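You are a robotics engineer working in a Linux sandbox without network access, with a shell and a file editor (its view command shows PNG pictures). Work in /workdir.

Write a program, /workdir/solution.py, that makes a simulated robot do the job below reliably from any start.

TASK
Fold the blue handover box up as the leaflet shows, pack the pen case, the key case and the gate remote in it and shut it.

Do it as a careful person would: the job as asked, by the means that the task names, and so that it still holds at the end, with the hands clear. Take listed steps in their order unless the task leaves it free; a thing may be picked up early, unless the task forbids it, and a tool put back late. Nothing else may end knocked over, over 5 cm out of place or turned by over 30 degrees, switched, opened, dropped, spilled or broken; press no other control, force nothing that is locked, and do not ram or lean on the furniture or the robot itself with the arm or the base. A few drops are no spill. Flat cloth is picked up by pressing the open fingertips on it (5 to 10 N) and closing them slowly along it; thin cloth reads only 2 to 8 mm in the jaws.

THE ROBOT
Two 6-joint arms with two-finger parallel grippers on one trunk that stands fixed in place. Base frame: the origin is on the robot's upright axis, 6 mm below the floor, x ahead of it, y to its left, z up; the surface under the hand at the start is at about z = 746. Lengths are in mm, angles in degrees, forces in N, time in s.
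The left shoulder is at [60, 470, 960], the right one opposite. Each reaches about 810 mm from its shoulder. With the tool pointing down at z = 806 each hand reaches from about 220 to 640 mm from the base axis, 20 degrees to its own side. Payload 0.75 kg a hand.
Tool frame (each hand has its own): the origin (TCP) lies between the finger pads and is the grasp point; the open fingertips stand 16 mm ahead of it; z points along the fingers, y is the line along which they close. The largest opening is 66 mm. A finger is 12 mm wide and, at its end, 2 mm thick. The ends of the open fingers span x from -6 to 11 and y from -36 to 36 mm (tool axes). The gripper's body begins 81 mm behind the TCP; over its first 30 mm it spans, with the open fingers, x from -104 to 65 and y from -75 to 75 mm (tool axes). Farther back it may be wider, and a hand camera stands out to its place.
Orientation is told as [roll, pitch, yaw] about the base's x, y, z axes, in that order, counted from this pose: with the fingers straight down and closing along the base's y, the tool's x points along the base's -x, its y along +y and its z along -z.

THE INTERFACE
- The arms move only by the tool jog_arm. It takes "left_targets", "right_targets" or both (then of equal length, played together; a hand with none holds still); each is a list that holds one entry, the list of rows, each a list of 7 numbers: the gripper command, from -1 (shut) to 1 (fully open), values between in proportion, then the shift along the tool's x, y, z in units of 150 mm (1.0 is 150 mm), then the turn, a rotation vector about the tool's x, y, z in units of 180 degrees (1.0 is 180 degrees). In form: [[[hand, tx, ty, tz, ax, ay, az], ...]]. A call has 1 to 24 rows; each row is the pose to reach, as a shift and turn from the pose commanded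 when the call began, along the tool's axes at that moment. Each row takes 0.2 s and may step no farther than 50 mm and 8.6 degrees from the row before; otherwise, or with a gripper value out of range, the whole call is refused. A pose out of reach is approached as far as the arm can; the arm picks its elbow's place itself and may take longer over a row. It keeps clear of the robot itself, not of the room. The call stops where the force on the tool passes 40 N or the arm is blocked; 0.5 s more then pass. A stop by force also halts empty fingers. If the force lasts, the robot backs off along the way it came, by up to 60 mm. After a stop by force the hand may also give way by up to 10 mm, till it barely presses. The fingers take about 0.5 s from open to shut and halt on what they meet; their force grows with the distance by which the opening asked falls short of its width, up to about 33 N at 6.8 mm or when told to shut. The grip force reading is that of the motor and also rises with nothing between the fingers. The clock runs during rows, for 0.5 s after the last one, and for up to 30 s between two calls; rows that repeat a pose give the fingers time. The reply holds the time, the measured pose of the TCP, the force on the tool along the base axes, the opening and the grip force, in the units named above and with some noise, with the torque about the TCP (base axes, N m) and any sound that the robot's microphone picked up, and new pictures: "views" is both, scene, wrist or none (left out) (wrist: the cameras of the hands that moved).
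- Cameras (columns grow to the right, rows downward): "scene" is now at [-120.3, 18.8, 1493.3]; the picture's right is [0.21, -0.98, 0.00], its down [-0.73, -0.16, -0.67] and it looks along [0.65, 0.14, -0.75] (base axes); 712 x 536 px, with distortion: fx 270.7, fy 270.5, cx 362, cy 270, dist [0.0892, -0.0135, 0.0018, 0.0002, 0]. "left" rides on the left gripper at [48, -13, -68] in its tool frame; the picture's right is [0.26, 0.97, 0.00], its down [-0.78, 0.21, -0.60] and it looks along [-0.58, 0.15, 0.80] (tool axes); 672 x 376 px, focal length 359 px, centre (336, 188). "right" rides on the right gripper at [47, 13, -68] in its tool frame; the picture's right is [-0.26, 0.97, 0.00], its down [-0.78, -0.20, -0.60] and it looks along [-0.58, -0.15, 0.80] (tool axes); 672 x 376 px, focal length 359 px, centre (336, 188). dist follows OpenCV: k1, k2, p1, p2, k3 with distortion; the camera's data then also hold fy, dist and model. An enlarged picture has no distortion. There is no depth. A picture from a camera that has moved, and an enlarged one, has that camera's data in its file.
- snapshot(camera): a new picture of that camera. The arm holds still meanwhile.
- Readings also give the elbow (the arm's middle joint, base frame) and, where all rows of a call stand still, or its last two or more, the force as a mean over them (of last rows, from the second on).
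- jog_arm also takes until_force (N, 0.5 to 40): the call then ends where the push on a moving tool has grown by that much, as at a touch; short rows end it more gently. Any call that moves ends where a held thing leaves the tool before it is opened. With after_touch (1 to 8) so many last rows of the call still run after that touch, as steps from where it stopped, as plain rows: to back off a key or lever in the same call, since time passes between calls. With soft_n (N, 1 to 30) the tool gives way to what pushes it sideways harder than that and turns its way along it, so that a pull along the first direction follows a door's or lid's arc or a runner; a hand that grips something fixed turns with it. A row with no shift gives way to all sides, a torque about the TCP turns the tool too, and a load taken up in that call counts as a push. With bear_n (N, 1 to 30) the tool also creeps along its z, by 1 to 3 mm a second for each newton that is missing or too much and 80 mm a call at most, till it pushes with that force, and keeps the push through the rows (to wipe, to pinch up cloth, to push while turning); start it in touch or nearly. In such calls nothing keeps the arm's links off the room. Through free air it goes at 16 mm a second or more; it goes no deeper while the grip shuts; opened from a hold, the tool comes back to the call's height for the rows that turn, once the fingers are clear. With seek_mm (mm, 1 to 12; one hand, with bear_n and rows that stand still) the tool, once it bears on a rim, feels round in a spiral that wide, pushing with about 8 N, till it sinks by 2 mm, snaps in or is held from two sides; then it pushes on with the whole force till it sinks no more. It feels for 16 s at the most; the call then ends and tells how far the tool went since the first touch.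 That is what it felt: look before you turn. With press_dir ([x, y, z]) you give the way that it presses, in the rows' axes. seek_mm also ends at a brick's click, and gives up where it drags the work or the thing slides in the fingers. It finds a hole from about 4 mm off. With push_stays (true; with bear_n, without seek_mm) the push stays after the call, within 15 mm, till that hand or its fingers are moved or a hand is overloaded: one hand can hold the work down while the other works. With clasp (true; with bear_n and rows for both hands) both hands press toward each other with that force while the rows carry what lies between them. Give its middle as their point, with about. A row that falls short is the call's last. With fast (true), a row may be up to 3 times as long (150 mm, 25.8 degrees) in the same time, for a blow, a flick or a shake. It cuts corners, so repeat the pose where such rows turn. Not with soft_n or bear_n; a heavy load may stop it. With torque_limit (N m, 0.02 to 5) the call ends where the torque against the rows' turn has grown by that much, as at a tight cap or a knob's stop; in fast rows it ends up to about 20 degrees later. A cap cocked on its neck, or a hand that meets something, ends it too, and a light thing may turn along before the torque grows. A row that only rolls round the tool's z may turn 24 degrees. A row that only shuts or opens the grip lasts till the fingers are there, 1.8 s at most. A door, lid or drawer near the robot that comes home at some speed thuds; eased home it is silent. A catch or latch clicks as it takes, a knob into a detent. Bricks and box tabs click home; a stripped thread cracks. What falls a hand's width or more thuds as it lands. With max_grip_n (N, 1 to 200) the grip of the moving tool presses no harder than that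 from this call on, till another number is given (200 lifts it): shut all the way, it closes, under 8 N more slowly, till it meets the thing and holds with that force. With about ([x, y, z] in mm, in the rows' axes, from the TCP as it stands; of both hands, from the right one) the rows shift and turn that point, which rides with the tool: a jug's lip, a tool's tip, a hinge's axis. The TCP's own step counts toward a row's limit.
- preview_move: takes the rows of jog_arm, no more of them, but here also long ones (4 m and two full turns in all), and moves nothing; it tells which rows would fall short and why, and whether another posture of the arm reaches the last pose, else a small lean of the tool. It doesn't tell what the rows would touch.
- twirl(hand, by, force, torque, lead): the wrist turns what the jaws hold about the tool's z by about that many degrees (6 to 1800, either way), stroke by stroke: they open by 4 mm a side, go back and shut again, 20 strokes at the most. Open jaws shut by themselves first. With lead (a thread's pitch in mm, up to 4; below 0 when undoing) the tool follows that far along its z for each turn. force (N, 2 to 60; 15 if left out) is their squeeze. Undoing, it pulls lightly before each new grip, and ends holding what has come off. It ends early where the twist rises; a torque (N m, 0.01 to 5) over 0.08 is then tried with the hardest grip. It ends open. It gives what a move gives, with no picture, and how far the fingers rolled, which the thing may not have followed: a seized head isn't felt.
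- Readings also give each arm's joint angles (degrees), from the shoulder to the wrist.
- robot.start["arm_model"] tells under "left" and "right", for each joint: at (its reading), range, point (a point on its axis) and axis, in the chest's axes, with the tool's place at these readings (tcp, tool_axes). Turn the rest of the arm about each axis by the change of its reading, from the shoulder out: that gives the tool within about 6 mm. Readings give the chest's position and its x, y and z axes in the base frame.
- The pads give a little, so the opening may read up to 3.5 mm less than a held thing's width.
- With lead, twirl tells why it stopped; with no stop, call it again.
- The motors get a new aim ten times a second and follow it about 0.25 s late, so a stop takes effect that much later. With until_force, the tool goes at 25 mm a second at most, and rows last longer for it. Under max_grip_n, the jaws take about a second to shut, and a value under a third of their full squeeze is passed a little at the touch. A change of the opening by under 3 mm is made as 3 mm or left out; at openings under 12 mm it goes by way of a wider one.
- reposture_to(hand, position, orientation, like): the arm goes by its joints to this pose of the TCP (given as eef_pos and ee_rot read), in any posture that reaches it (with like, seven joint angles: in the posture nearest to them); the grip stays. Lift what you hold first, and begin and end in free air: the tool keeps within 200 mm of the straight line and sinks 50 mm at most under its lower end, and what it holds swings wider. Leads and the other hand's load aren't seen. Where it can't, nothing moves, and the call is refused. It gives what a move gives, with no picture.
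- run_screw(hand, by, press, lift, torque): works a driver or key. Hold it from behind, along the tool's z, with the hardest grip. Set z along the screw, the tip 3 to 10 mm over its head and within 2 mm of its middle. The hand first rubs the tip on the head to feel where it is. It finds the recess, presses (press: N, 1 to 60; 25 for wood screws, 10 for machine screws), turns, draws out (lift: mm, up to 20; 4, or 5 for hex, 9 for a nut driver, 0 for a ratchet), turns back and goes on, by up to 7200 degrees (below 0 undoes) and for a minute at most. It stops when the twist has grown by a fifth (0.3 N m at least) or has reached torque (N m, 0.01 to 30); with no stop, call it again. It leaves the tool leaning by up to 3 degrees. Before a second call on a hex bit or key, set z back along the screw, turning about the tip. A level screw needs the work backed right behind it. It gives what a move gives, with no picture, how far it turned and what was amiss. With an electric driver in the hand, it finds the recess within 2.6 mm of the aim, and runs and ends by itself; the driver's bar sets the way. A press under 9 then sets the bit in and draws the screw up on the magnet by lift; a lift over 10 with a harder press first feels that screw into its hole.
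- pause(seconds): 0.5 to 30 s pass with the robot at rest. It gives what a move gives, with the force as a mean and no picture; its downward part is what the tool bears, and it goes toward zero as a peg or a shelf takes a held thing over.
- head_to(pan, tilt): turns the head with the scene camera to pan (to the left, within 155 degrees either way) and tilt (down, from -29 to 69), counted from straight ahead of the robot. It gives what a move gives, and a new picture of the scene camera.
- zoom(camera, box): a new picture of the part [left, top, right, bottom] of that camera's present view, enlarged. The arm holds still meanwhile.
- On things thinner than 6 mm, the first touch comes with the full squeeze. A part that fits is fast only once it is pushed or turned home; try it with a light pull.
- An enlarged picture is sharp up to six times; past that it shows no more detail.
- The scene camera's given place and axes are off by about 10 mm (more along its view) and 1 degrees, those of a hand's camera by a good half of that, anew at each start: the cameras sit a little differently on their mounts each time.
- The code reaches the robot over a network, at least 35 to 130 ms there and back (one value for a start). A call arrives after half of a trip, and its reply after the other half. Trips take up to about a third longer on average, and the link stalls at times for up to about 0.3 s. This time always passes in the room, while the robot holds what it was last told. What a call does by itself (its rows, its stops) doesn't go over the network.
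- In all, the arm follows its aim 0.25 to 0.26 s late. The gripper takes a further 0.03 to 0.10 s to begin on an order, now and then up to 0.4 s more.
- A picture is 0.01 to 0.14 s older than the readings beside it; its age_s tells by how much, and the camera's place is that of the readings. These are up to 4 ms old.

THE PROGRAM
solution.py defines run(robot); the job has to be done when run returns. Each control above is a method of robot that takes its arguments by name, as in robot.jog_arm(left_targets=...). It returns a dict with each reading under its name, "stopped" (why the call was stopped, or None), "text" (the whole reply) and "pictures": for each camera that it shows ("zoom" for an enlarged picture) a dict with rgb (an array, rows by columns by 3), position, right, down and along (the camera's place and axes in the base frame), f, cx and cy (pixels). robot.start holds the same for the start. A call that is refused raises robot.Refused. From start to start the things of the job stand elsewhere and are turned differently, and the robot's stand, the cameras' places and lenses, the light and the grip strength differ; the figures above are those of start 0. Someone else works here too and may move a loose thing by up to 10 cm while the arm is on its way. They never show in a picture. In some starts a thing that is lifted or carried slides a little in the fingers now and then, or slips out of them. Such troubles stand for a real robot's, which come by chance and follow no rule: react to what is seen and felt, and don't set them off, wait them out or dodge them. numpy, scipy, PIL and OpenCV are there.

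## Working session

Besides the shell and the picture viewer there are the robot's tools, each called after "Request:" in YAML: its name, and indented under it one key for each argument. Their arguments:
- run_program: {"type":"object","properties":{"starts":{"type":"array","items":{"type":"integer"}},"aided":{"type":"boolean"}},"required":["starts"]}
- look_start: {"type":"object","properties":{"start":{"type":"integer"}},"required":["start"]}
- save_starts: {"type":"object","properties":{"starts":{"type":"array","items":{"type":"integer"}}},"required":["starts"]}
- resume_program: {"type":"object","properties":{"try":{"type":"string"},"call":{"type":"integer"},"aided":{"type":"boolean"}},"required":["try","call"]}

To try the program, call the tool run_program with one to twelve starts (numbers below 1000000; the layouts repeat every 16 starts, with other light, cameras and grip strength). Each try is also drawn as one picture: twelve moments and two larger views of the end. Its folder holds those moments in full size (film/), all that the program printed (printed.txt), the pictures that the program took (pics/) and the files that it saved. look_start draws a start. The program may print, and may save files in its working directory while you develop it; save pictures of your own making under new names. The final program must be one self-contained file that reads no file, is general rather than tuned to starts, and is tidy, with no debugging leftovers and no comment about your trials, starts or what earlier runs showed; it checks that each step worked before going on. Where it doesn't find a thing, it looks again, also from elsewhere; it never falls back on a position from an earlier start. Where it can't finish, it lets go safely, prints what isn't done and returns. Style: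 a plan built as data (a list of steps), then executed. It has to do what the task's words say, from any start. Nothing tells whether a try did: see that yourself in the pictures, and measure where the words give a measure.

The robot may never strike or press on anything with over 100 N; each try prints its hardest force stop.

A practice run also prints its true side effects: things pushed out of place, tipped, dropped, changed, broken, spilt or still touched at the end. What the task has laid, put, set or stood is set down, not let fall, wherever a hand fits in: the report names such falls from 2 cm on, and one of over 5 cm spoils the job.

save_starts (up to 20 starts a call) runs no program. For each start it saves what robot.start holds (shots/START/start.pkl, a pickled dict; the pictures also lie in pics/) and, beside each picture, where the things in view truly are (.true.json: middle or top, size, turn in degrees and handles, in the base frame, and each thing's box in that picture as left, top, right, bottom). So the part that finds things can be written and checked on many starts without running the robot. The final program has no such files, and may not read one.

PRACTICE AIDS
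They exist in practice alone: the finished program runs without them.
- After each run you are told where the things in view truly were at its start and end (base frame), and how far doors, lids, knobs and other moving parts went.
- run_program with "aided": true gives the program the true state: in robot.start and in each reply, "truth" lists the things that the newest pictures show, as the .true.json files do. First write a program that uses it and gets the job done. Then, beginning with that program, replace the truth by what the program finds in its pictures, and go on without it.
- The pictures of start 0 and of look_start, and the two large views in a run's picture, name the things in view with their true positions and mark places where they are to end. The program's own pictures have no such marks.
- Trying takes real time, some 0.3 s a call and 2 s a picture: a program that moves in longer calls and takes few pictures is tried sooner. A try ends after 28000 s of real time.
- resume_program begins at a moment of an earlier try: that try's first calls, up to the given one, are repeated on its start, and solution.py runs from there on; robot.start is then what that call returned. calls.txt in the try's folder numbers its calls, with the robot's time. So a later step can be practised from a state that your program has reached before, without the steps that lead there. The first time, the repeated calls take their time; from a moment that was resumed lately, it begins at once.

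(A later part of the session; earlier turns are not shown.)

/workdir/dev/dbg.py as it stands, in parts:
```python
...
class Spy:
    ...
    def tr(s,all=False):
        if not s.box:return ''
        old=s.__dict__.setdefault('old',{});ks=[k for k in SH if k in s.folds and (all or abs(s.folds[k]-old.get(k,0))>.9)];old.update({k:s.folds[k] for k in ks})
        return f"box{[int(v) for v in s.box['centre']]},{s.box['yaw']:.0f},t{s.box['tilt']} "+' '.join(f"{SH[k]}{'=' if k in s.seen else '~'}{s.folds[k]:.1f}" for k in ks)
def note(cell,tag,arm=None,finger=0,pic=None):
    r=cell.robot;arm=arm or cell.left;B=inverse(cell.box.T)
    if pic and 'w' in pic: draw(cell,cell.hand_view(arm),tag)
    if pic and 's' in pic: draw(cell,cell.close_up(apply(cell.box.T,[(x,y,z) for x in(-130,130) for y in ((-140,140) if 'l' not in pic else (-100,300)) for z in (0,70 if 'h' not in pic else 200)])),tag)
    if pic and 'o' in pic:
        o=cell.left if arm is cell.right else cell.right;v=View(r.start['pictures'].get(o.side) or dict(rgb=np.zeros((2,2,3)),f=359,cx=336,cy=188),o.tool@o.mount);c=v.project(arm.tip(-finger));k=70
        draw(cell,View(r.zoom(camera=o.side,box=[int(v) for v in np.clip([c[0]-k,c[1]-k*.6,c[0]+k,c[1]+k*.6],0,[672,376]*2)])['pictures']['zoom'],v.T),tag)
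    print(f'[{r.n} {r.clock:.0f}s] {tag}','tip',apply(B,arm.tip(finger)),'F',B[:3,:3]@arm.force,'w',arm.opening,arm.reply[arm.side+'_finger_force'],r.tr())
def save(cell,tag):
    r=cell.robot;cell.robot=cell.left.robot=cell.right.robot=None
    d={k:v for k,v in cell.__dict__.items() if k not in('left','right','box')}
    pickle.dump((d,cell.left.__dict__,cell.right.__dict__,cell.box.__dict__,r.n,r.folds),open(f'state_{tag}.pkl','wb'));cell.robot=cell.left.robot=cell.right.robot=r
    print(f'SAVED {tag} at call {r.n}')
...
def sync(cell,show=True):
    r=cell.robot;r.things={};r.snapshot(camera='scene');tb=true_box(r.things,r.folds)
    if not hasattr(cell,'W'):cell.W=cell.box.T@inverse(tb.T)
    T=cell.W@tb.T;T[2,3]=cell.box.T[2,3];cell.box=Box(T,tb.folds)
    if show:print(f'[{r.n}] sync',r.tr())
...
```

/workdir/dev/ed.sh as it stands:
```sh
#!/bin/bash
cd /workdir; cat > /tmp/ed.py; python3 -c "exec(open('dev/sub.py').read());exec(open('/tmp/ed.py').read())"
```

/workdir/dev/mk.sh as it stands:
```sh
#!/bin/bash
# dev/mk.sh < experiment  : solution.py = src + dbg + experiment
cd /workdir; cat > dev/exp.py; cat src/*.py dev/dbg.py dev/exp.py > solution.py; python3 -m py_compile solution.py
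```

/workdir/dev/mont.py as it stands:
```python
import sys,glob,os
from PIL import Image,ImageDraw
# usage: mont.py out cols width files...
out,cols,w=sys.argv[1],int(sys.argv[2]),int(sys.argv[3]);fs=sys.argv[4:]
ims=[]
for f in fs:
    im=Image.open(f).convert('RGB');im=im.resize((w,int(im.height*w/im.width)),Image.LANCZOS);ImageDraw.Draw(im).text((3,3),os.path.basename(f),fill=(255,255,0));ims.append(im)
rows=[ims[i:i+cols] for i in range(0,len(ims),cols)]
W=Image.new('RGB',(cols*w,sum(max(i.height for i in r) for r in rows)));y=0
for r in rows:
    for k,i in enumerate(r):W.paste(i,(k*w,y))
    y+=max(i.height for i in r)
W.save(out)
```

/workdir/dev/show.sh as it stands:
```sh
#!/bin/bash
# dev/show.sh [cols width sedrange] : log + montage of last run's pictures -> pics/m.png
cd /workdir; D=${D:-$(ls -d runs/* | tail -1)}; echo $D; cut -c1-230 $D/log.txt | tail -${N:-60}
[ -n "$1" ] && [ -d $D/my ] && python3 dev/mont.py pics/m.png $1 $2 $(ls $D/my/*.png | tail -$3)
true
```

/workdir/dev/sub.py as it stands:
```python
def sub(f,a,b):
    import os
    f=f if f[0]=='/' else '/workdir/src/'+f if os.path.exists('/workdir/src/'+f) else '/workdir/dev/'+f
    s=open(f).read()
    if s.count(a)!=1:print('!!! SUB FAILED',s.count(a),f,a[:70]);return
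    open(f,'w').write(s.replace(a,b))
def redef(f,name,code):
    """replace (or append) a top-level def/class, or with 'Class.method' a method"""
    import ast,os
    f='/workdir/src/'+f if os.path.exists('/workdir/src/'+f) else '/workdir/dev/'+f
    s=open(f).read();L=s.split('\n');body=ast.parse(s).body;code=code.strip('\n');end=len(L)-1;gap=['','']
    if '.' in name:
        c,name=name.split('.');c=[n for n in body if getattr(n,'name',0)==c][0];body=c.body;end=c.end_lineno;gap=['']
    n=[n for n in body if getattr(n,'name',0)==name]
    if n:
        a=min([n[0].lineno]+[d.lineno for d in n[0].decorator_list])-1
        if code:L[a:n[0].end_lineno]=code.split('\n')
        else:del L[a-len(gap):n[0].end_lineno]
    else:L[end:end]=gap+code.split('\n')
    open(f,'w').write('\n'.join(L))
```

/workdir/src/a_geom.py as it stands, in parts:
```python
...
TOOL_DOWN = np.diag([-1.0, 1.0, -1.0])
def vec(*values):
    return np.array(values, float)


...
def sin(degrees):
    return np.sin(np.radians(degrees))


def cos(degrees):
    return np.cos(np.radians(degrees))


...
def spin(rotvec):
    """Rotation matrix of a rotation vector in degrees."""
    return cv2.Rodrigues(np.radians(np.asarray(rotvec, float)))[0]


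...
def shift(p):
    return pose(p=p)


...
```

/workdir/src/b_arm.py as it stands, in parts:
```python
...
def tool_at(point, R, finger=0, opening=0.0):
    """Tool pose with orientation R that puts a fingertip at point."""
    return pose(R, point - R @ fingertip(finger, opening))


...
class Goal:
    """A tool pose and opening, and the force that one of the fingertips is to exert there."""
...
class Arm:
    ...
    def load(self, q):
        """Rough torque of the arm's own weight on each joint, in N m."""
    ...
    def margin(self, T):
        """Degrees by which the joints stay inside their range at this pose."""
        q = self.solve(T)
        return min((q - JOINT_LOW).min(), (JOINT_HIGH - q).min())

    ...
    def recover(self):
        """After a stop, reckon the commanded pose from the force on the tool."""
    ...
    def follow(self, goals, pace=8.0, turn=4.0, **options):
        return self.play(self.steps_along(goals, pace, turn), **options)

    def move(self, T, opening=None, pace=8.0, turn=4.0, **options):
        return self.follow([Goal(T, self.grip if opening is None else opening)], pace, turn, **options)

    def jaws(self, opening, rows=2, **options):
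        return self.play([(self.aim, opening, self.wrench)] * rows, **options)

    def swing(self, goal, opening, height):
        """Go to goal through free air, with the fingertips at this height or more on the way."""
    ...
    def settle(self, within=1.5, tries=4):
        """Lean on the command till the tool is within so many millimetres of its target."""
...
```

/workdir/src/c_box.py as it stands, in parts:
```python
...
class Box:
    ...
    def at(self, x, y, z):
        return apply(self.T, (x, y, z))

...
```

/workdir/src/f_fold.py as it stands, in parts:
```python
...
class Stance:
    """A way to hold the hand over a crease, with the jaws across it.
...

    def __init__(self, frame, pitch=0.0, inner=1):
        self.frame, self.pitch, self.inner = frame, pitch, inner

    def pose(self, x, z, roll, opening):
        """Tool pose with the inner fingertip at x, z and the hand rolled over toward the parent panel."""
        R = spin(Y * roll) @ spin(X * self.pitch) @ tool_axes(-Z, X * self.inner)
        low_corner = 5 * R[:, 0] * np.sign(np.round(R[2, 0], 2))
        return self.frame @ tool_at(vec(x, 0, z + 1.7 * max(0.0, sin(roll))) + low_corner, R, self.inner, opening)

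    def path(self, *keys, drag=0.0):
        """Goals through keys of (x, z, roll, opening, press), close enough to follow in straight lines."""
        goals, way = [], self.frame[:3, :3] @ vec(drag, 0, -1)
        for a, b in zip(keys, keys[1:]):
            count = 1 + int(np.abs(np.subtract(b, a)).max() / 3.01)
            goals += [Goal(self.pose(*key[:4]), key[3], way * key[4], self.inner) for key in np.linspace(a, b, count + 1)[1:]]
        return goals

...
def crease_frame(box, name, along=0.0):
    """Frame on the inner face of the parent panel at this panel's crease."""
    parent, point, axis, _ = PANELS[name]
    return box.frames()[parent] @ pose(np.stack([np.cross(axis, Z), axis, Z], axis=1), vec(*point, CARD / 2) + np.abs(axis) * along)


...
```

```bash
cd /workdir && bash dev/show.sh 3 480 6
```

```text
runs/055_start0
[-0.4  0.5  0.8]
[352] sync box[416, 101, 748],-4,t0 
[353 882s] anchor tip [10.7 22.9  2.6] F [ 5.5 -1.5 24.3] w 0.0 25.3 box[415, 101, 748],-4,t0 
[354 887s] k[-35  67 -35  60] tip [ -20.4 -112.4   69.9] F [-0.7 -5.   4.3] w 60.4 0.0 box[415, 101, 748],-4,t0 F=27.8 T=49.2 I=39.7
[355 890s] k[  0  67 -38  66] tip [-21.4 -78.9  67.2] F [-0.9 -6.5  3.8] w 66.0 0.1 box[415, 101, 748],-4,t0 RF=82.4 F=44.7 T=60.5 I=47.1
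[356 892s] k[ 20  67 -38  66] tip [-21.7 -59.   67.3] F [-0.6 -6.9  3.6] w 66.0 0.0 box[415, 101, 748],-4,t0 LF=95.1 RF=100.6 F=57.5
[358 894s] k[ 33  65 -38  62] tip [-20.3 -51.1  56.8] F [-1.4 -5.9  2.2] w 62.4 1.1 box[415, 101, 748],-4,t0 R=77.5 LF=81.1 RF=80.8 F=45.9 T=36.0 I=31.1
[359 895s] k[ 35  64 -38  50] tip [-19.4 -52.7  51.6] F [ -2.7 -11.3   1.9] w 51.2 3.1 box[415, 101, 748],-4,t0 F=55.3
[360 896s] k[ 41  52 -28  50] tip [-20.9 -54.1  30. ] F [-0.9 -7.   4. ] w 50.5 0.2 box[415, 101, 748],-4,t0 F=44.1 T=45.9 I=38.4
[361 898s] k[ 42.  41. -20.  47.] tip [-22.4 -54.6  18.5] F [-2.9 -9.3 12.6] w 47.9 1.9 box[415, 101, 748],-4,t0 F=46.6 T=49.4 I=44.4
[362 900s] k[ 38.  31. -15.  42.] tip [-22.6 -56.7  13.8] F [-2.6 -8.5  7.6] w 42.9 8.6 box[415, 101, 748],-4,t0 F=51.5 T=50.6
[363 901s] k[28. 21. -8. 31.] tip [-22.7 -60.7   8.7] F [ -5.8 -13.4   9.4] w 40.6 28.0 box[415, 101, 748],-4,t0 F=53.3 T=37.3 I=64.1
[364 903s] k[16. 15. -3. 18.] tip [-22.1 -62.6   6.5] F [ -4.6 -13.9   7.9] w 40.3 26.9 box[415, 101, 748],-4,t0 F=54.4 I=67.4
[365 904s] k[ 7. 13.  0.  9.] tip [-22.1 -61.7   6.3] F [-2.8 -8.2  2.6] w 40.3 26.5 box[415, 101, 748],-4,t0 F=57.0 T=35.0 I=68.5
[366 906s] clamp tip [ -24.  -102.     5.7] F [-1.6 -9.   1.5] w 40.3 26.5 box[415, 101, 748],-4,t0 
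SAVED f at call 366
['stopped', 'text', 'clock', 'chest position', 'chest axes', 'head pan, tilt', 'stops so far', 'truth', 'pictures']
[368 912s] open tip [ -23.8 -101.7    5.9] F [-3.2 -6.9  4.4] w 39.9 31.8 box[415, 101, 748],-4,t0 T=30.7 I=72.4
box[415, 101, 748],-4,t0 L=79.4 R=77.5 LF=81.2 RF=80.8 LB=76.8 RB=80.6 F=57.7 T=30.7 I=72.4 B=0.0 lid=-0.0 flap~0.0 LW~0.1 RW~0.4
SAVED o at call 368
```

```bash
cd /workdir && bash dev/ed.sh <<'E'
sub('src/f_fold.py','''    def __init__(self, frame, pitch=0.0, inner=1):
        self.frame, self.pitch, self.inner = frame, pitch, inner''','''    def __init__(self, frame, pitch=0.0, inner=1, twist=0.0):
        self.frame, self.pitch, self.inner, self.twist = frame, pitch, inner, twist''')
sub('src/f_fold.py','spin(X * self.pitch) @','spin(X * (self.pitch + self.twist * roll)) @')
E
bash dev/mk.sh <<'E'
@experiment
def run(robot):
  cell=load(robot,'053_start0/state_h.pkl');a,b=cell.left,cell.right;robot.tr()
  a.reply=robot.start;a.recover();sync(cell)
  a.follow([Goal(a.target,0,-Z*26-4*cell.box.T[:3,1])]*4);note(cell,'anchor',a)
  arm=b
  def key(B,r,rho=40):
    P=vec(4,53)+rho*vec(cos(B),-sin(B))+1.5*vec(sin(B),cos(B));return (*P,r,(P[0]+2.5)/cos(r),0)
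  K=[(-90,46,-35,10,0),(-66,46,-35,20,0),(-50,56,-35,40,0),(-32,62,-38,55,0),(-6,63,-42,62,0),(13,63,-42,62,0),(13,63,-42,45,0),(37,68,-42,55,0),(42,52,-28,51,0),key(20,-20),key(35,-15),key(55,-8),key(75,-3),key(88,0)]
  FF=[(0,0),(3,0),(3,2),(4,3),(4,4),(4,3),(5,1),(2,12),(0,18),(0,14),(0,10),(0,6),(0,4)]
  S=[Stance(crease_frame(cell.box,'front',-20),p,i,(p-p0)/45) for p in(-15,-25,-35) for p0 in(10,0) for i in(1,-1)]
  M=[min(arm.margin(g.T) for g in s.path(*K)[::3]) for s in S];print(np.array(M));st=S[int(np.argmax(np.minimum(M,8)))]
  arm.swing(st.pose(*K[0][:4]),K[0][3],cell.table+100);arm.settle(1.5)
  for i,(k0,k1) in enumerate(zip(K,K[1:])):
    G=[Goal(g.T,g.opening,st.frame[:3,0]*FF[i][0]-Z*FF[i][1],st.inner) for g in st.path(k0,k1)]
    ok=arm.follow(G);note(cell,f'k{np.round(k1[:4])}',arm,st.inner)
    if not ok:return
  arm.jaws(0,4);note(cell,'clamp',arm,1);save(cell,'f')
  arm.reply=robot.pause(seconds=5)
  arm.jaws(25,4);note(cell,'open',arm,1);print(robot.tr(1));save(cell,'o')
E
```

```text
Traceback (most recent call last):
  File "<string>", line 1, in <module>
    exec(open('dev/sub.py').read());exec(open('/tmp/ed.py').read())
                                    ~~~~^^^^^^^^^^^^^^^^^^^^^^^^^^^
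  File "<string>", line 1, in <module>
    exec(open('dev/sub.py').read());exec(open('/tmp/ed.py').read())
    
  File "<string>", line 4, in sub
FileNotFoundError: [Errno 2] No such file or directory: '/workdir/dev/src/f_fold.py'
```

Request:
resume_program:
  try: "053_start0"
  call: 351
  aided: true

```text
start 0: the program ran to its end; ended at 884 s after 3 calls; force stops 0; side effects: keybox is still touched; picture: runs/056_start0/film.png
truly, at the start (base frame, mm): blue handover box middle [463.0, 194.0, 748.0], turned -6.0 degrees; pen case middle [538.0, -149.0, 761.0], turned -81.0 degrees; blue handover box inside top [464.0, 196.0, 749.0], turned -6.0 degrees; key case middle [408.0, -139.0, 761.0], turned -78.0 degrees; gate remote middle [477.0, -176.0, 760.0], turned -90.0 degrees; blue handover box left front ear middle [333.0, 103.0, 748.0], turned to -0.0 degrees (shut 90.0, open 0.0); blue handover box left side middle [344.0, 207.0, 748.0], turned to 0.0 degrees (shut 90.0, open 0.0); handover goods tray middle [475.0, -156.0, 751.0], turned -83.0 degrees; blue handover box front wall middle [452.0, 90.0, 748.0], turned to -0.0 degrees (shut 90.0, open 0.0); blue handover box wall top middle [449.0, 61.0, 748.0], turned to -0.0 degrees (shut 90.0, open 0.0); blue handover box left back ear middle [356.0, 311.0, 748.0], turned to 0.0 degrees (shut 90.0, open 0.0); blue handover box inner wall middle [446.0, 33.0, 748.0], turned to -0.0 degrees (shut 90.0, open 0.0); blue handover box back wall middle [475.0, 298.0, 748.0], turned to -0.0 degrees (shut 90.0, open 0.0); blue handover box right front ear middle [571.0, 77.0, 748.0], turned to -0.0 degrees (shut 90.0, open 0.0); blue handover box right side middle [582.0, 181.0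, 748.0], turned to 0.0 degrees (shut 90.0, open 0.0); blue handover box left lid wing middle [377.0, 412.0, 748.0], turned to 0.0 degrees (shut 90.0, open 0.0)
truly, at the end (base frame, mm): blue handover box middle [415.0, 101.0, 748.0], turned -4.0 degrees; pen case middle [538.0, -149.0, 761.0], turned -81.0 degrees; blue handover box inside top [415.0, 103.0, 749.0], turned -4.0 degrees; key case middle [408.0, -139.0, 761.0], turned -78.0 degrees; blue handover box inner wall middle [405.0, -39.0, 786.0], turned to 30.8 degrees (shut 90.0, open 0.0); blue handover box wall top middle [406.0, -31.0, 759.0], turned to 35.4 degrees (shut 90.0, open 0.0); blue handover box back wall middle [423.0, 205.0, 748.0], turned to 0.0 degrees (shut 90.0, open 0.0); blue handover box right back ear middle [494.0, 176.0, 780.0], turned to 80.6 degrees (shut 90.0, open 0.0); blue handover box right side middle [515.0, 94.0, 773.0], turned to 76.0 degrees (shut 90.0, open 0.0); blue handover box left back ear middle [350.0, 188.0, 778.0], turned to 76.8 degrees (shut 90.0, open 0.0); blue handover box front wall middle [408.0, -3.0, 752.0], turned to 9.7 degrees (shut 90.0, open 0.0); blue handover box left side middle [317.0, 108.0, 773.0], turned to 78.9 degrees (shut 90.0, open 0.0); blue handover box left front ear middle [339.0, 26.0, 779.0], turned to 80.5 degrees (shut 90.0, open 0.0); blue handover box right front ear middle [481.0, 15.0, 780.0], turned to 80.1 degrees (shut 90.0, open 0.0); handover goods tray middle [475.0, -156.0, 751.0], turned -83.0 degrees; blue handover box lid middle [430.0, 305.0, 748.0], turned to -0.0 degrees (shut 90.0, open 0.0)
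truly, parts that move: blue handover box left front ear turns from 90 (shut) to 0 (open) degrees: -0 at the start, -0 to 80.5 on the way, 80.5 at the end; blue handover box left side turns from 90 (shut) to 0 (open) degrees: 0 at the start, 0 to 78.9 on the way, 78.9 at the end; blue handover box front wall turns from 90 (shut) to 0 (open) degrees: -0 at the start, -0 to 9.7 on the way, 9.7 at the end; blue handover box wall top turns from 90 (shut) to 0 (open) degrees: -0 at the start, -0 to 35.4 on the way, 35.4 at the end; blue handover box left back ear turns from 90 (shut) to 0 (open) degrees: 0 at the start, 0 to 76.8 on the way, 76.8 at the end; blue handover box inner wall turns from 90 (shut) to 0 (open) degrees: -0 at the start, -0 to 30.8 on the way, 30.8 at the end; blue handover box back wall turns from 90 (shut) to 0 (open) degrees: -0 at the start, -0 to -0 on the way, 0 at the end; blue handover box right front ear turns from 90 (shut) to 0 (open) degrees: -0 at the start, -0 to 80.1 on the way, 80.1 at the end
```

```bash
cd /workdir && bash dev/show.sh | sed 's/box\[[^]]*\],//'
```

```text
runs/056_start0
[352] sync -4,t0 
[353 882s] anchor tip [10.8 23.1  2.6] F [ 4.9 -1.1 25. ] w 0.0 25.3 -4,t0 
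Traceback (most recent call last):
  File "solution.py", line 995, in run
    try: f(robot)
         ~^^^^^^^
  File "solution.py", line 1028, in run
    S=[Stance(crease_frame(cell.box,'front',-20),p,i,(p-p0)/45) for p in(-15,-25,-35) for p0 in(10,0) for i in(1,-1)]
       ~~~~~~^^^^^^^^^^^^^^^^^^^^^^^^^^^^^^^^^^^^^^^^^^^^^^^^^^
TypeError: Stance.__init__() takes from 2 to 4 positional arguments but 5 were given
```

```bash
cd /workdir && cat dev/sub.py && bash dev/ed.sh <<'E'
sub('f_fold.py','''    def __init__(self, frame, pitch=0.0, inner=1):
        self.frame, self.pitch, self.inner = frame, pitch, inner''','''    def __init__(self, frame, pitch=0.0, inner=1, twist=0.0):
        self.frame, self.pitch, self.inner, self.twist = frame, pitch, inner, twist''')
sub('f_fold.py','spin(X * self.pitch) @','spin(X * (self.pitch + self.twist * roll)) @')
E
cp dev/exp.py /tmp/e.py; bash dev/mk.sh < /tmp/e.py; grep -c twist solution.py
```

```text
def sub(f,a,b):
    import os
    f=f if f[0]=='/' else '/workdir/src/'+f if os.path.exists('/workdir/src/'+f) else '/workdir/dev/'+f
    s=open(f).read()
    if s.count(a)!=1:print('!!! SUB FAILED',s.count(a),f,a[:70]);return
    open(f,'w').write(s.replace(a,b))
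def redef(f,name,code):
    """replace (or append) a top-level def/class, or with 'Class.method' a method"""
    import ast,os
    f='/workdir/src/'+f if os.path.exists('/workdir/src/'+f) else '/workdir/dev/'+f
    s=open(f).read();L=s.split('\n');body=ast.parse(s).body;code=code.strip('\n');end=len(L)-1;gap=['','']
    if '.' in name:
        c,name=name.split('.');c=[n for n in body if getattr(n,'name',0)==c][0];body=c.body;end=c.end_lineno;gap=['']
    n=[n for n in body if getattr(n,'name',0)==name]
    if n:
        a=min([n[0].lineno]+[d.lineno for d in n[0].decorator_list])-1
        if code:L[a:n[0].end_lineno]=code.split('\n')
        else:del L[a-len(gap):n[0].end_lineno]
    else:L[end:end]=gap+code.split('\n')
    open(f,'w').write('\n'.join(L))
6
```

Request:
resume_program:
  try: "053_start0"
  call: 351
  aided: true

```text
start 0: the program ran to its end; ended at 932 s after 24 calls; force stops 0; side effects: keybox is still touched; keybox front is still touched; keybox inner is still touched; picture: runs/057_start0/film.png
truly, at the start (base frame, mm): blue handover box middle [463.0, 194.0, 748.0], turned -6.0 degrees; pen case middle [538.0, -149.0, 761.0], turned -81.0 degrees; blue handover box inside top [464.0, 196.0, 749.0], turned -6.0 degrees; key case middle [408.0, -139.0, 761.0], turned -78.0 degrees; gate remote middle [477.0, -176.0, 760.0], turned -90.0 degrees; blue handover box left front ear middle [333.0, 103.0, 748.0], turned to -0.0 degrees (shut 90.0, open 0.0); blue handover box left side middle [344.0, 207.0, 748.0], turned to 0.0 degrees (shut 90.0, open 0.0); handover goods tray middle [475.0, -156.0, 751.0], turned -83.0 degrees; blue handover box front wall middle [452.0, 90.0, 748.0], turned to -0.0 degrees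 (shut 90.0, open 0.0); blue handover box wall top middle [449.0, 61.0, 748.0], turned to -0.0 degrees (shut 90.0, open 0.0); blue handover box left back ear middle [356.0, 311.0, 748.0], turned to 0.0 degrees (shut 90.0, open 0.0); blue handover box inner wall middle [446.0, 33.0, 748.0], turned to -0.0 degrees (shut 90.0, open 0.0); blue handover box back wall middle [475.0, 298.0, 748.0], turned to -0.0 degrees (shut 90.0, open 0.0); blue handover box right front ear middle [571.0, 77.0, 748.0], turned to -0.0 degrees (shut 90.0, open 0.0); blue handover box right side middle [582.0, 181.0, 748.0], turned to 0.0 degrees (shut 90.0, open 0.0); blue handover box left lid wing middle [377.0, 412.0, 748.0], turned to 0.0 degrees (shut 90.0, open 0.0)
truly, at the end (base frame, mm): blue handover box middle [416.0, 93.0, 748.0], turned -3.0 degrees; pen case middle [538.0, -149.0, 761.0], turned -81.0 degrees; blue handover box inside top [416.0, 95.0, 750.0], turned -3.0 degrees; key case middle [408.0, -139.0, 761.0], turned -78.0 degrees; blue handover box inner wall middle [413.0, 28.0, 779.0], turned to 99.0 degrees (shut 90.0, open 0.0); blue handover box front wall middle [412.0, 14.0, 774.0], turned to 88.6 degrees (shut 90.0, open 0.0); blue handover box wall top middle [413.0, 16.0, 801.0], turned to 61.4 degrees (shut 90.0, open 0.0); blue handover box left front ear middle [347.0, 21.0, 775.0], turned to 89.5 degrees (shut 90.0, open 0.0); blue handover box right back ear middle [487.0, 171.0, 775.0], turned to 80.5 degrees (shut 90.0, open 0.0); blue handover box back wall middle [421.0, 198.0, 748.0], turned to -0.0 degrees (shut 90.0, open 0.0); blue handover box right front ear middle [478.0, 14.0, 775.0], turned to 89.5 degrees (shut 90.0, open 0.0); blue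 handover box right side middle [511.0, 89.0, 774.0], turned to 87.9 degrees (shut 90.0, open 0.0); blue handover box left back ear middle [353.0, 179.0, 775.0], turned to 76.8 degrees (shut 90.0, open 0.0); blue handover box left side middle [321.0, 98.0, 774.0], turned to 87.9 degrees (shut 90.0, open 0.0); blue handover box lid middle [426.0, 297.0, 748.0], turned to 0.0 degrees (shut 90.0, open 0.0); blue handover box right lid wing middle [535.0, 295.0, 748.0], turned to 0.4 degrees (shut 90.0, open 0.0)
truly, parts that move: blue handover box left front ear turns from 90 (shut) to 0 (open) degrees: -0 at the start, -0 to 99.3 on the way, 89.5 at the end; blue handover box left side turns from 90 (shut) to 0 (open) degrees: 0 at the start, 0 to 88.4 on the way, 87.9 at the end; blue handover box front wall turns from 90 (shut) to 0 (open) degrees: -0 at the start, -0 to 91.5 on the way, 88.6 at the end; blue handover box wall top turns from 90 (shut) to 0 (open) degrees: -0 at the start, -0 to 71.5 on the way, 61.4 at the end; blue handover box left back ear turns from 90 (shut) to 0 (open) degrees: 0 at the start, 0 to 76.8 on the way, 76.8 at the end; blue handover box inner wall turns from 90 (shut) to 0 (open) degrees: -0 at the start, -0 to 108.6 on the way, 99 at the end; blue handover box back wall turns from 90 (shut) to 0 (open) degrees: -0 at the start, -0 to -0 on the way, -0 at the end; blue handover box right front ear turns from 90 (shut) to 0 (open) degrees: -0 at the start, -0 to 103.3 on the way, 89.5 at the end
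```

```bash
cd /workdir && bash dev/show.sh | sed 's/box\[[^]]*\],//'
```

```text
runs/057_start0
[352] sync -4,t0 
[353 882s] anchor tip [10.7 22.9  2.6] F [ 5.5 -1.5 24.3] w 0.0 25.3 -4,t0 
[  9.1 -10.9   9.2 -11.4  11.7 -11.4   8.8 -11.4  12.5 -11.6   5.6 -10.8]
[358 895s] k[-66  46 -35  20] tip [ -23.4 -146.5   45.9] F [-4.  -3.6  1.4] w 19.8 0.1 -4,t0 
[359 898s] k[-50  56 -35  40] tip [ -27.3 -125.5   59. ] F [-2.7 -4.6  2.2] w 40.3 0.1 -4,t0 F=25.7 T=40.7 I=33.1
[360 900s] k[-32  62 -38  55] tip [ -29.2 -109.6   62.5] F [-3.  -4.5  2. ] w 54.8 0.1 -4,t0 F=32.3 T=49.1 I=38.9
[361 902s] k[ -6  63 -42  62] tip [-29.7 -83.   63.5] F [-3.3 -6.3  2.2] w 61.7 0.1 -4,t0 F=43.6 T=59.3 I=45.9
[362 904s] k[ 13  63 -42  62] tip [-29.6 -65.4  62.9] F [-4.1 -6.2  3.7] w 61.7 0.0 -4,t0 LF=92.8 RF=98.4 F=56.2 I=47.0
[363 906s] k[ 13  63 -42  45] tip [-29.1 -65.7  62.1] F [-4.1 -9.   3.2] w 45.5 2.5 -4,t0 LF=93.9 RF=99.6 F=57.9
[364 909s] k[ 37  68 -42  55] tip [-28.1 -38.7  73. ] F [-4.4 -9.7  4.1] w 56.1 0.7 -4,t0 LF=96.5 F=89.3 T=36.8 I=33.3
[365 911s] k[ 42  52 -28  51] tip [-28.2 -35.9  53.7] F [-1.3 -1.1 10.5] w 52.1 3.5 -4,t0 L=81.3 R=81.6 LF=99.3 RF=103.3 F=91.5 T=35.5 I=59.3
[366 913s] k[ 42.  41. -20.  47.] tip [-27.8 -36.3  47.8] F [-10.3 -13.6  25.5] w 46.5 0.4 -4,t0 L=82.5 R=83.7 LF=98.3 RF=102.3 T=33.8 I=70.0
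[367 914s] k[ 38.  31. -15.  42.] tip [-24.  -46.4  19. ] F [-4.7 -5.6  4. ] w 43.2 0.8 -4,t0 L=86.8 R=86.8 LF=89.4 RF=89.4 F=87.9 T=64.5 I=81.5
[368 916s] k[28. 21. -8. 31.] tip [-23.8 -52.1  14.2] F [-4.2 -6.3  3.2] w 31.4 1.3 -4,t0 T=65.9 I=89.9
  TXT 369 stopped in row 5 (right hand): the held thing left the tool; the commanded pose is now the measured one
[370 919s] k[16. 15. -3. 18.] tip [-23.4 -61.8  11.9] F [0.5 4.  2.3] w 18.5 2.9 -4,t0 L=87.8 R=87.8 F=89.0 T=68.0 I=99.8
[371 920s] k[ 7. 13.  0.  9.] tip [-20.3 -70.3   9.4] F [-2.7 -5.9  8. ] w 10.6 5.8 -3,t0 T=69.6 I=108.1
[372 922s] clamp tip [-20.4 -71.9   9. ] F [-2.3 -4.9  6.6] w 8.2 23.0 -3,t0 F=90.0 T=71.5
SAVED f at call 372
[374 929s] open tip [-20.9 -62.6  10.4] F [-1.1 -2.6  1.5] w 25.4 0.9 -3,t0 F=88.6 T=61.4 I=99.0
-3,t0 L=87.9 R=87.9 LF=89.5 RF=89.5 LB=76.8 RB=80.5 F=88.6 T=61.4 I=99.0 B=-0.0 lid=0.0 flap~0.0 LW~0.1 RW~0.4
SAVED o at call 374
```

```bash
cd /workdir && cp dev/exp.py dev/exp_roll.py
bash dev/mk.sh <<'E'
@experiment
def run(robot):
  cell=load(robot,'057_start0/state_f.pkl');a,b=cell.left,cell.right;robot.tr()
  a.reply=robot.start;a.recover();sync(cell)
  a.follow([Goal(a.target,0),Goal(shift(Z*40)@a.target,0)])
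  spot=cell.box.at(50,-74,54)
  R=cell.box.T[:3,:3]@spin(X*-25)@spin(Z*-90)@TOOL_DOWN
  a.swing(tool_at(spot+Z*10,R),0,cell.table+110);a.settle(1.5);note(cell,'above',a,0);save(cell,'j')
  T=tool_at(spot,R);a.move(T,pace=3)
  for f in(12,28):
    a.follow([Goal(T,0,-Z*f)]*6);note(cell,f'press{f}',a)
  for i in range(3):
    b.jaws(18,3);note(cell,'open',b,1);b.jaws(0,4);note(cell,'shut',b,1)
  a.reply=robot.pause(seconds=5);note(cell,'held',a,0,'s');save(cell,'k');print(robot.tr(1))
E
```

```text
(no output)
```

Request:
resume_program:
  try: "057_start0"
  call: 372
  aided: true

```text
start 0: the program ran to its end; ended at 959 s after 21 calls; force stops 0; side effects: keybox is still touched; keybox front is still touched; keybox inner is still touched; picture: runs/058_start0/film.png
truly, at the start (base frame, mm): blue handover box middle [463.0, 194.0, 748.0], turned -6.0 degrees; pen case middle [538.0, -149.0, 761.0], turned -81.0 degrees; blue handover box inside top [464.0, 196.0, 749.0], turned -6.0 degrees; key case middle [408.0, -139.0, 761.0], turned -78.0 degrees; gate remote middle [477.0, -176.0, 760.0], turned -90.0 degrees; blue handover box left front ear middle [333.0, 103.0, 748.0], turned to -0.0 degrees (shut 90.0, open 0.0); blue handover box left side middle [344.0, 207.0, 748.0], turned to 0.0 degrees (shut 90.0, open 0.0); handover goods tray middle [475.0, -156.0, 751.0], turned -83.0 degrees; blue handover box front wall middle [452.0, 90.0, 748.0], turned to -0.0 degrees (shut 90.0, open 0.0); blue handover box wall top middle [449.0, 61.0, 748.0], turned to -0.0 degrees (shut 90.0, open 0.0); blue handover box left back ear middle [356.0, 311.0, 748.0], turned to 0.0 degrees (shut 90.0, open 0.0); blue handover box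 inner wall middle [446.0, 33.0, 748.0], turned to -0.0 degrees (shut 90.0, open 0.0); blue handover box back wall middle [475.0, 298.0, 748.0], turned to -0.0 degrees (shut 90.0, open 0.0); blue handover box right front ear middle [571.0, 77.0, 748.0], turned to -0.0 degrees (shut 90.0, open 0.0); blue handover box right side middle [582.0, 181.0, 748.0], turned to 0.0 degrees (shut 90.0, open 0.0); blue handover box left lid wing middle [377.0, 412.0, 748.0], turned to 0.0 degrees (shut 90.0, open 0.0)
truly, at the end (base frame, mm): blue handover box middle [424.0, 92.0, 748.0], turned -6.0 degrees; pen case middle [538.0, -149.0, 761.0], turned -81.0 degrees; blue handover box inside top [424.0, 94.0, 749.0], turned -6.0 degrees; key case middle [408.0, -139.0, 761.0], turned -78.0 degrees; blue handover box front wall middle [416.0, 13.0, 774.0], turned to 90.1 degrees (shut 90.0, open 0.0); blue handover box inner wall middle [416.0, 20.0, 776.0], turned to 109.5 degrees (shut 90.0, open 0.0); blue handover box wall top middle [416.0, 17.0, 800.0], turned to 70.6 degrees (shut 90.0, open 0.0); blue handover box left front ear middle [351.0, 23.0, 774.0], turned to 89.7 degrees (shut 90.0, open 0.0); blue handover box right front ear middle [481.0, 9.0, 774.0], turned to 89.7 degrees (shut 90.0, open 0.0); blue handover box right side middle [518.0, 82.0, 774.0], turned to 88.4 degrees (shut 90.0, open 0.0); blue handover box left side middle [330.0, 102.0, 774.0], turned to 88.4 degrees (shut 90.0, open 0.0); blue handover box right back ear middle [499.0, 165.0, 774.0], turned to 80.3 degrees (shut 90.0, open 0.0); blue handover box left back ear middle [367.0, 181.0, 774.0], turned to 76.5 degrees (shut 90.0, open 0.0); blue handover box back wall middle [436.0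, 196.0, 748.0], turned to -0.0 degrees (shut 90.0, open 0.0); handover goods tray middle [475.0, -156.0, 751.0], turned -83.0 degrees; blue handover box lid middle [446.0, 295.0, 748.0], turned to 0.0 degrees (shut 90.0, open 0.0)
truly, parts that move: blue handover box left front ear turns from 90 (shut) to 0 (open) degrees: -0 at the start, -0 to 99.3 on the way, 89.7 at the end; blue handover box left side turns from 90 (shut) to 0 (open) degrees: 0 at the start, 0 to 88.4 on the way, 88.4 at the end; blue handover box front wall turns from 90 (shut) to 0 (open) degrees: -0 at the start, -0 to 91.5 on the way, 90.1 at the end; blue handover box wall top turns from 90 (shut) to 0 (open) degrees: -0 at the start, -0 to 71.7 on the way, 70.6 at the end; blue handover box left back ear turns from 90 (shut) to 0 (open) degrees: 0 at the start, 0 to 76.8 on the way, 76.5 at the end; blue handover box inner wall turns from 90 (shut) to 0 (open) degrees: -0 at the start, -0 to 114 on the way, 109.5 at the end; blue handover box back wall turns from 90 (shut) to 0 (open) degrees: -0 at the start, -0.1 to -0 on the way, -0 at the end; blue handover box right front ear turns from 90 (shut) to 0 (open) degrees: -0 at the start, -0 to 103.3 on the way, 89.7 at the end
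```

```bash
cd /workdir && bash dev/show.sh | sed 's/box\[[^]]*\],//'
```

```text
runs/058_start0
[373] sync -3,t0 
  TXT 377 left hand out of reach, approached as far as the arm can: row 18 (row 18: the arm would meet the other arm; short by 8.0 mm and 0.0 degrees)
  TXT 378 left hand out of reach, approached as far as the arm can: row 1 (row 1: the arm would meet the other arm; short by 12.0 mm and 1.0 degrees)
  TXT 379 left hand out of reach, approached as far as the arm can: row 1 (row 1: the arm would meet the other arm; short by 12.0 mm and 1.0 degrees)
  TXT 380 left hand out of reach, approached as far as the arm can: row 1 (row 1: the arm would meet the other arm; short by 12.0 mm and 1.0 degrees)
  TXT 381 left hand out of reach, approached as far as the arm can: row 1 (row 1: the arm would meet the other arm; short by 12.0 mm and 1.0 degrees)
[381 934s] above tip [ 64.6 -57.5  85.1] F [2.4 4.  4.6] w 0.0 25.7 -6,t0 
SAVED j at call 381
  TXT 382 left hand out of reach, approached as far as the arm can: row 2 (row 2: the arm would meet the other arm; short by 4.0 mm and 0.0 degrees)
  TXT 383 left hand out of reach, approached as far as the arm can: row 1 (row 1: the arm would meet the other arm; short by 6.0 mm and 1.0 degrees)
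[383 936s] press12 tip [ 64.5 -57.5  85. ] F [1.5 3.9 4.8] w 0.0 26.0 -6,t0 
  TXT 384 left hand out of reach, approached as far as the arm can: row 1 (row 1: the arm would meet the other arm; short by 10.0 mm and 1.0 degrees)
[384 936s] press28 tip [ 64.5 -57.5  85. ] F [1.5 4.6 4.1] w 0.0 25.0 -6,t0 
[385 938s] open tip [-19.6 -72.4   3.2] F [-5.  -7.8  2.9] w 17.2 2.1 -6,t0 T=64.0 I=106.4
[386 945s] shut tip [-19.8 -76.8   3.2] F [-3.7 -6.4  3.9] w 8.9 7.0 -6,t0 T=67.3 I=112.6
[387 946s] open tip [-19.6 -72.2   3.2] F [-3.4 -7.6  3. ] w 18.2 1.5 -6,t0 T=63.1 I=106.1
[388 948s] shut tip [-19.4 -77.3   3.2] F [-0.3  2.  10.1] w 8.2 31.9 -6,t0 T=65.9 I=114.0
[389 949s] open tip [-19.1 -72.6   3.2] F [-3.7 -7.3  5.7] w 18.2 0.4 -6,t0 T=64.0 I=107.9
[390 951s] shut tip [-19.1 -77.4   3.2] F [-0.3 -0.   4.2] w 8.2 33.2 -6,t0 T=70.6 I=109.5
[392 956s] held tip [ 62.4 -57.9  79.1] F [1.5 4.  2. ] w 0.0 26.0 -6,t0 
SAVED k at call 392
-6,t0 L=88.4 R=88.4 LF=89.7 RF=89.7 LB=76.5 RB=80.3 F=90.1 T=70.6 I=109.5 B=-0.0 lid=0.0 flap~0.0 LW~0.1 RW~0.4
```

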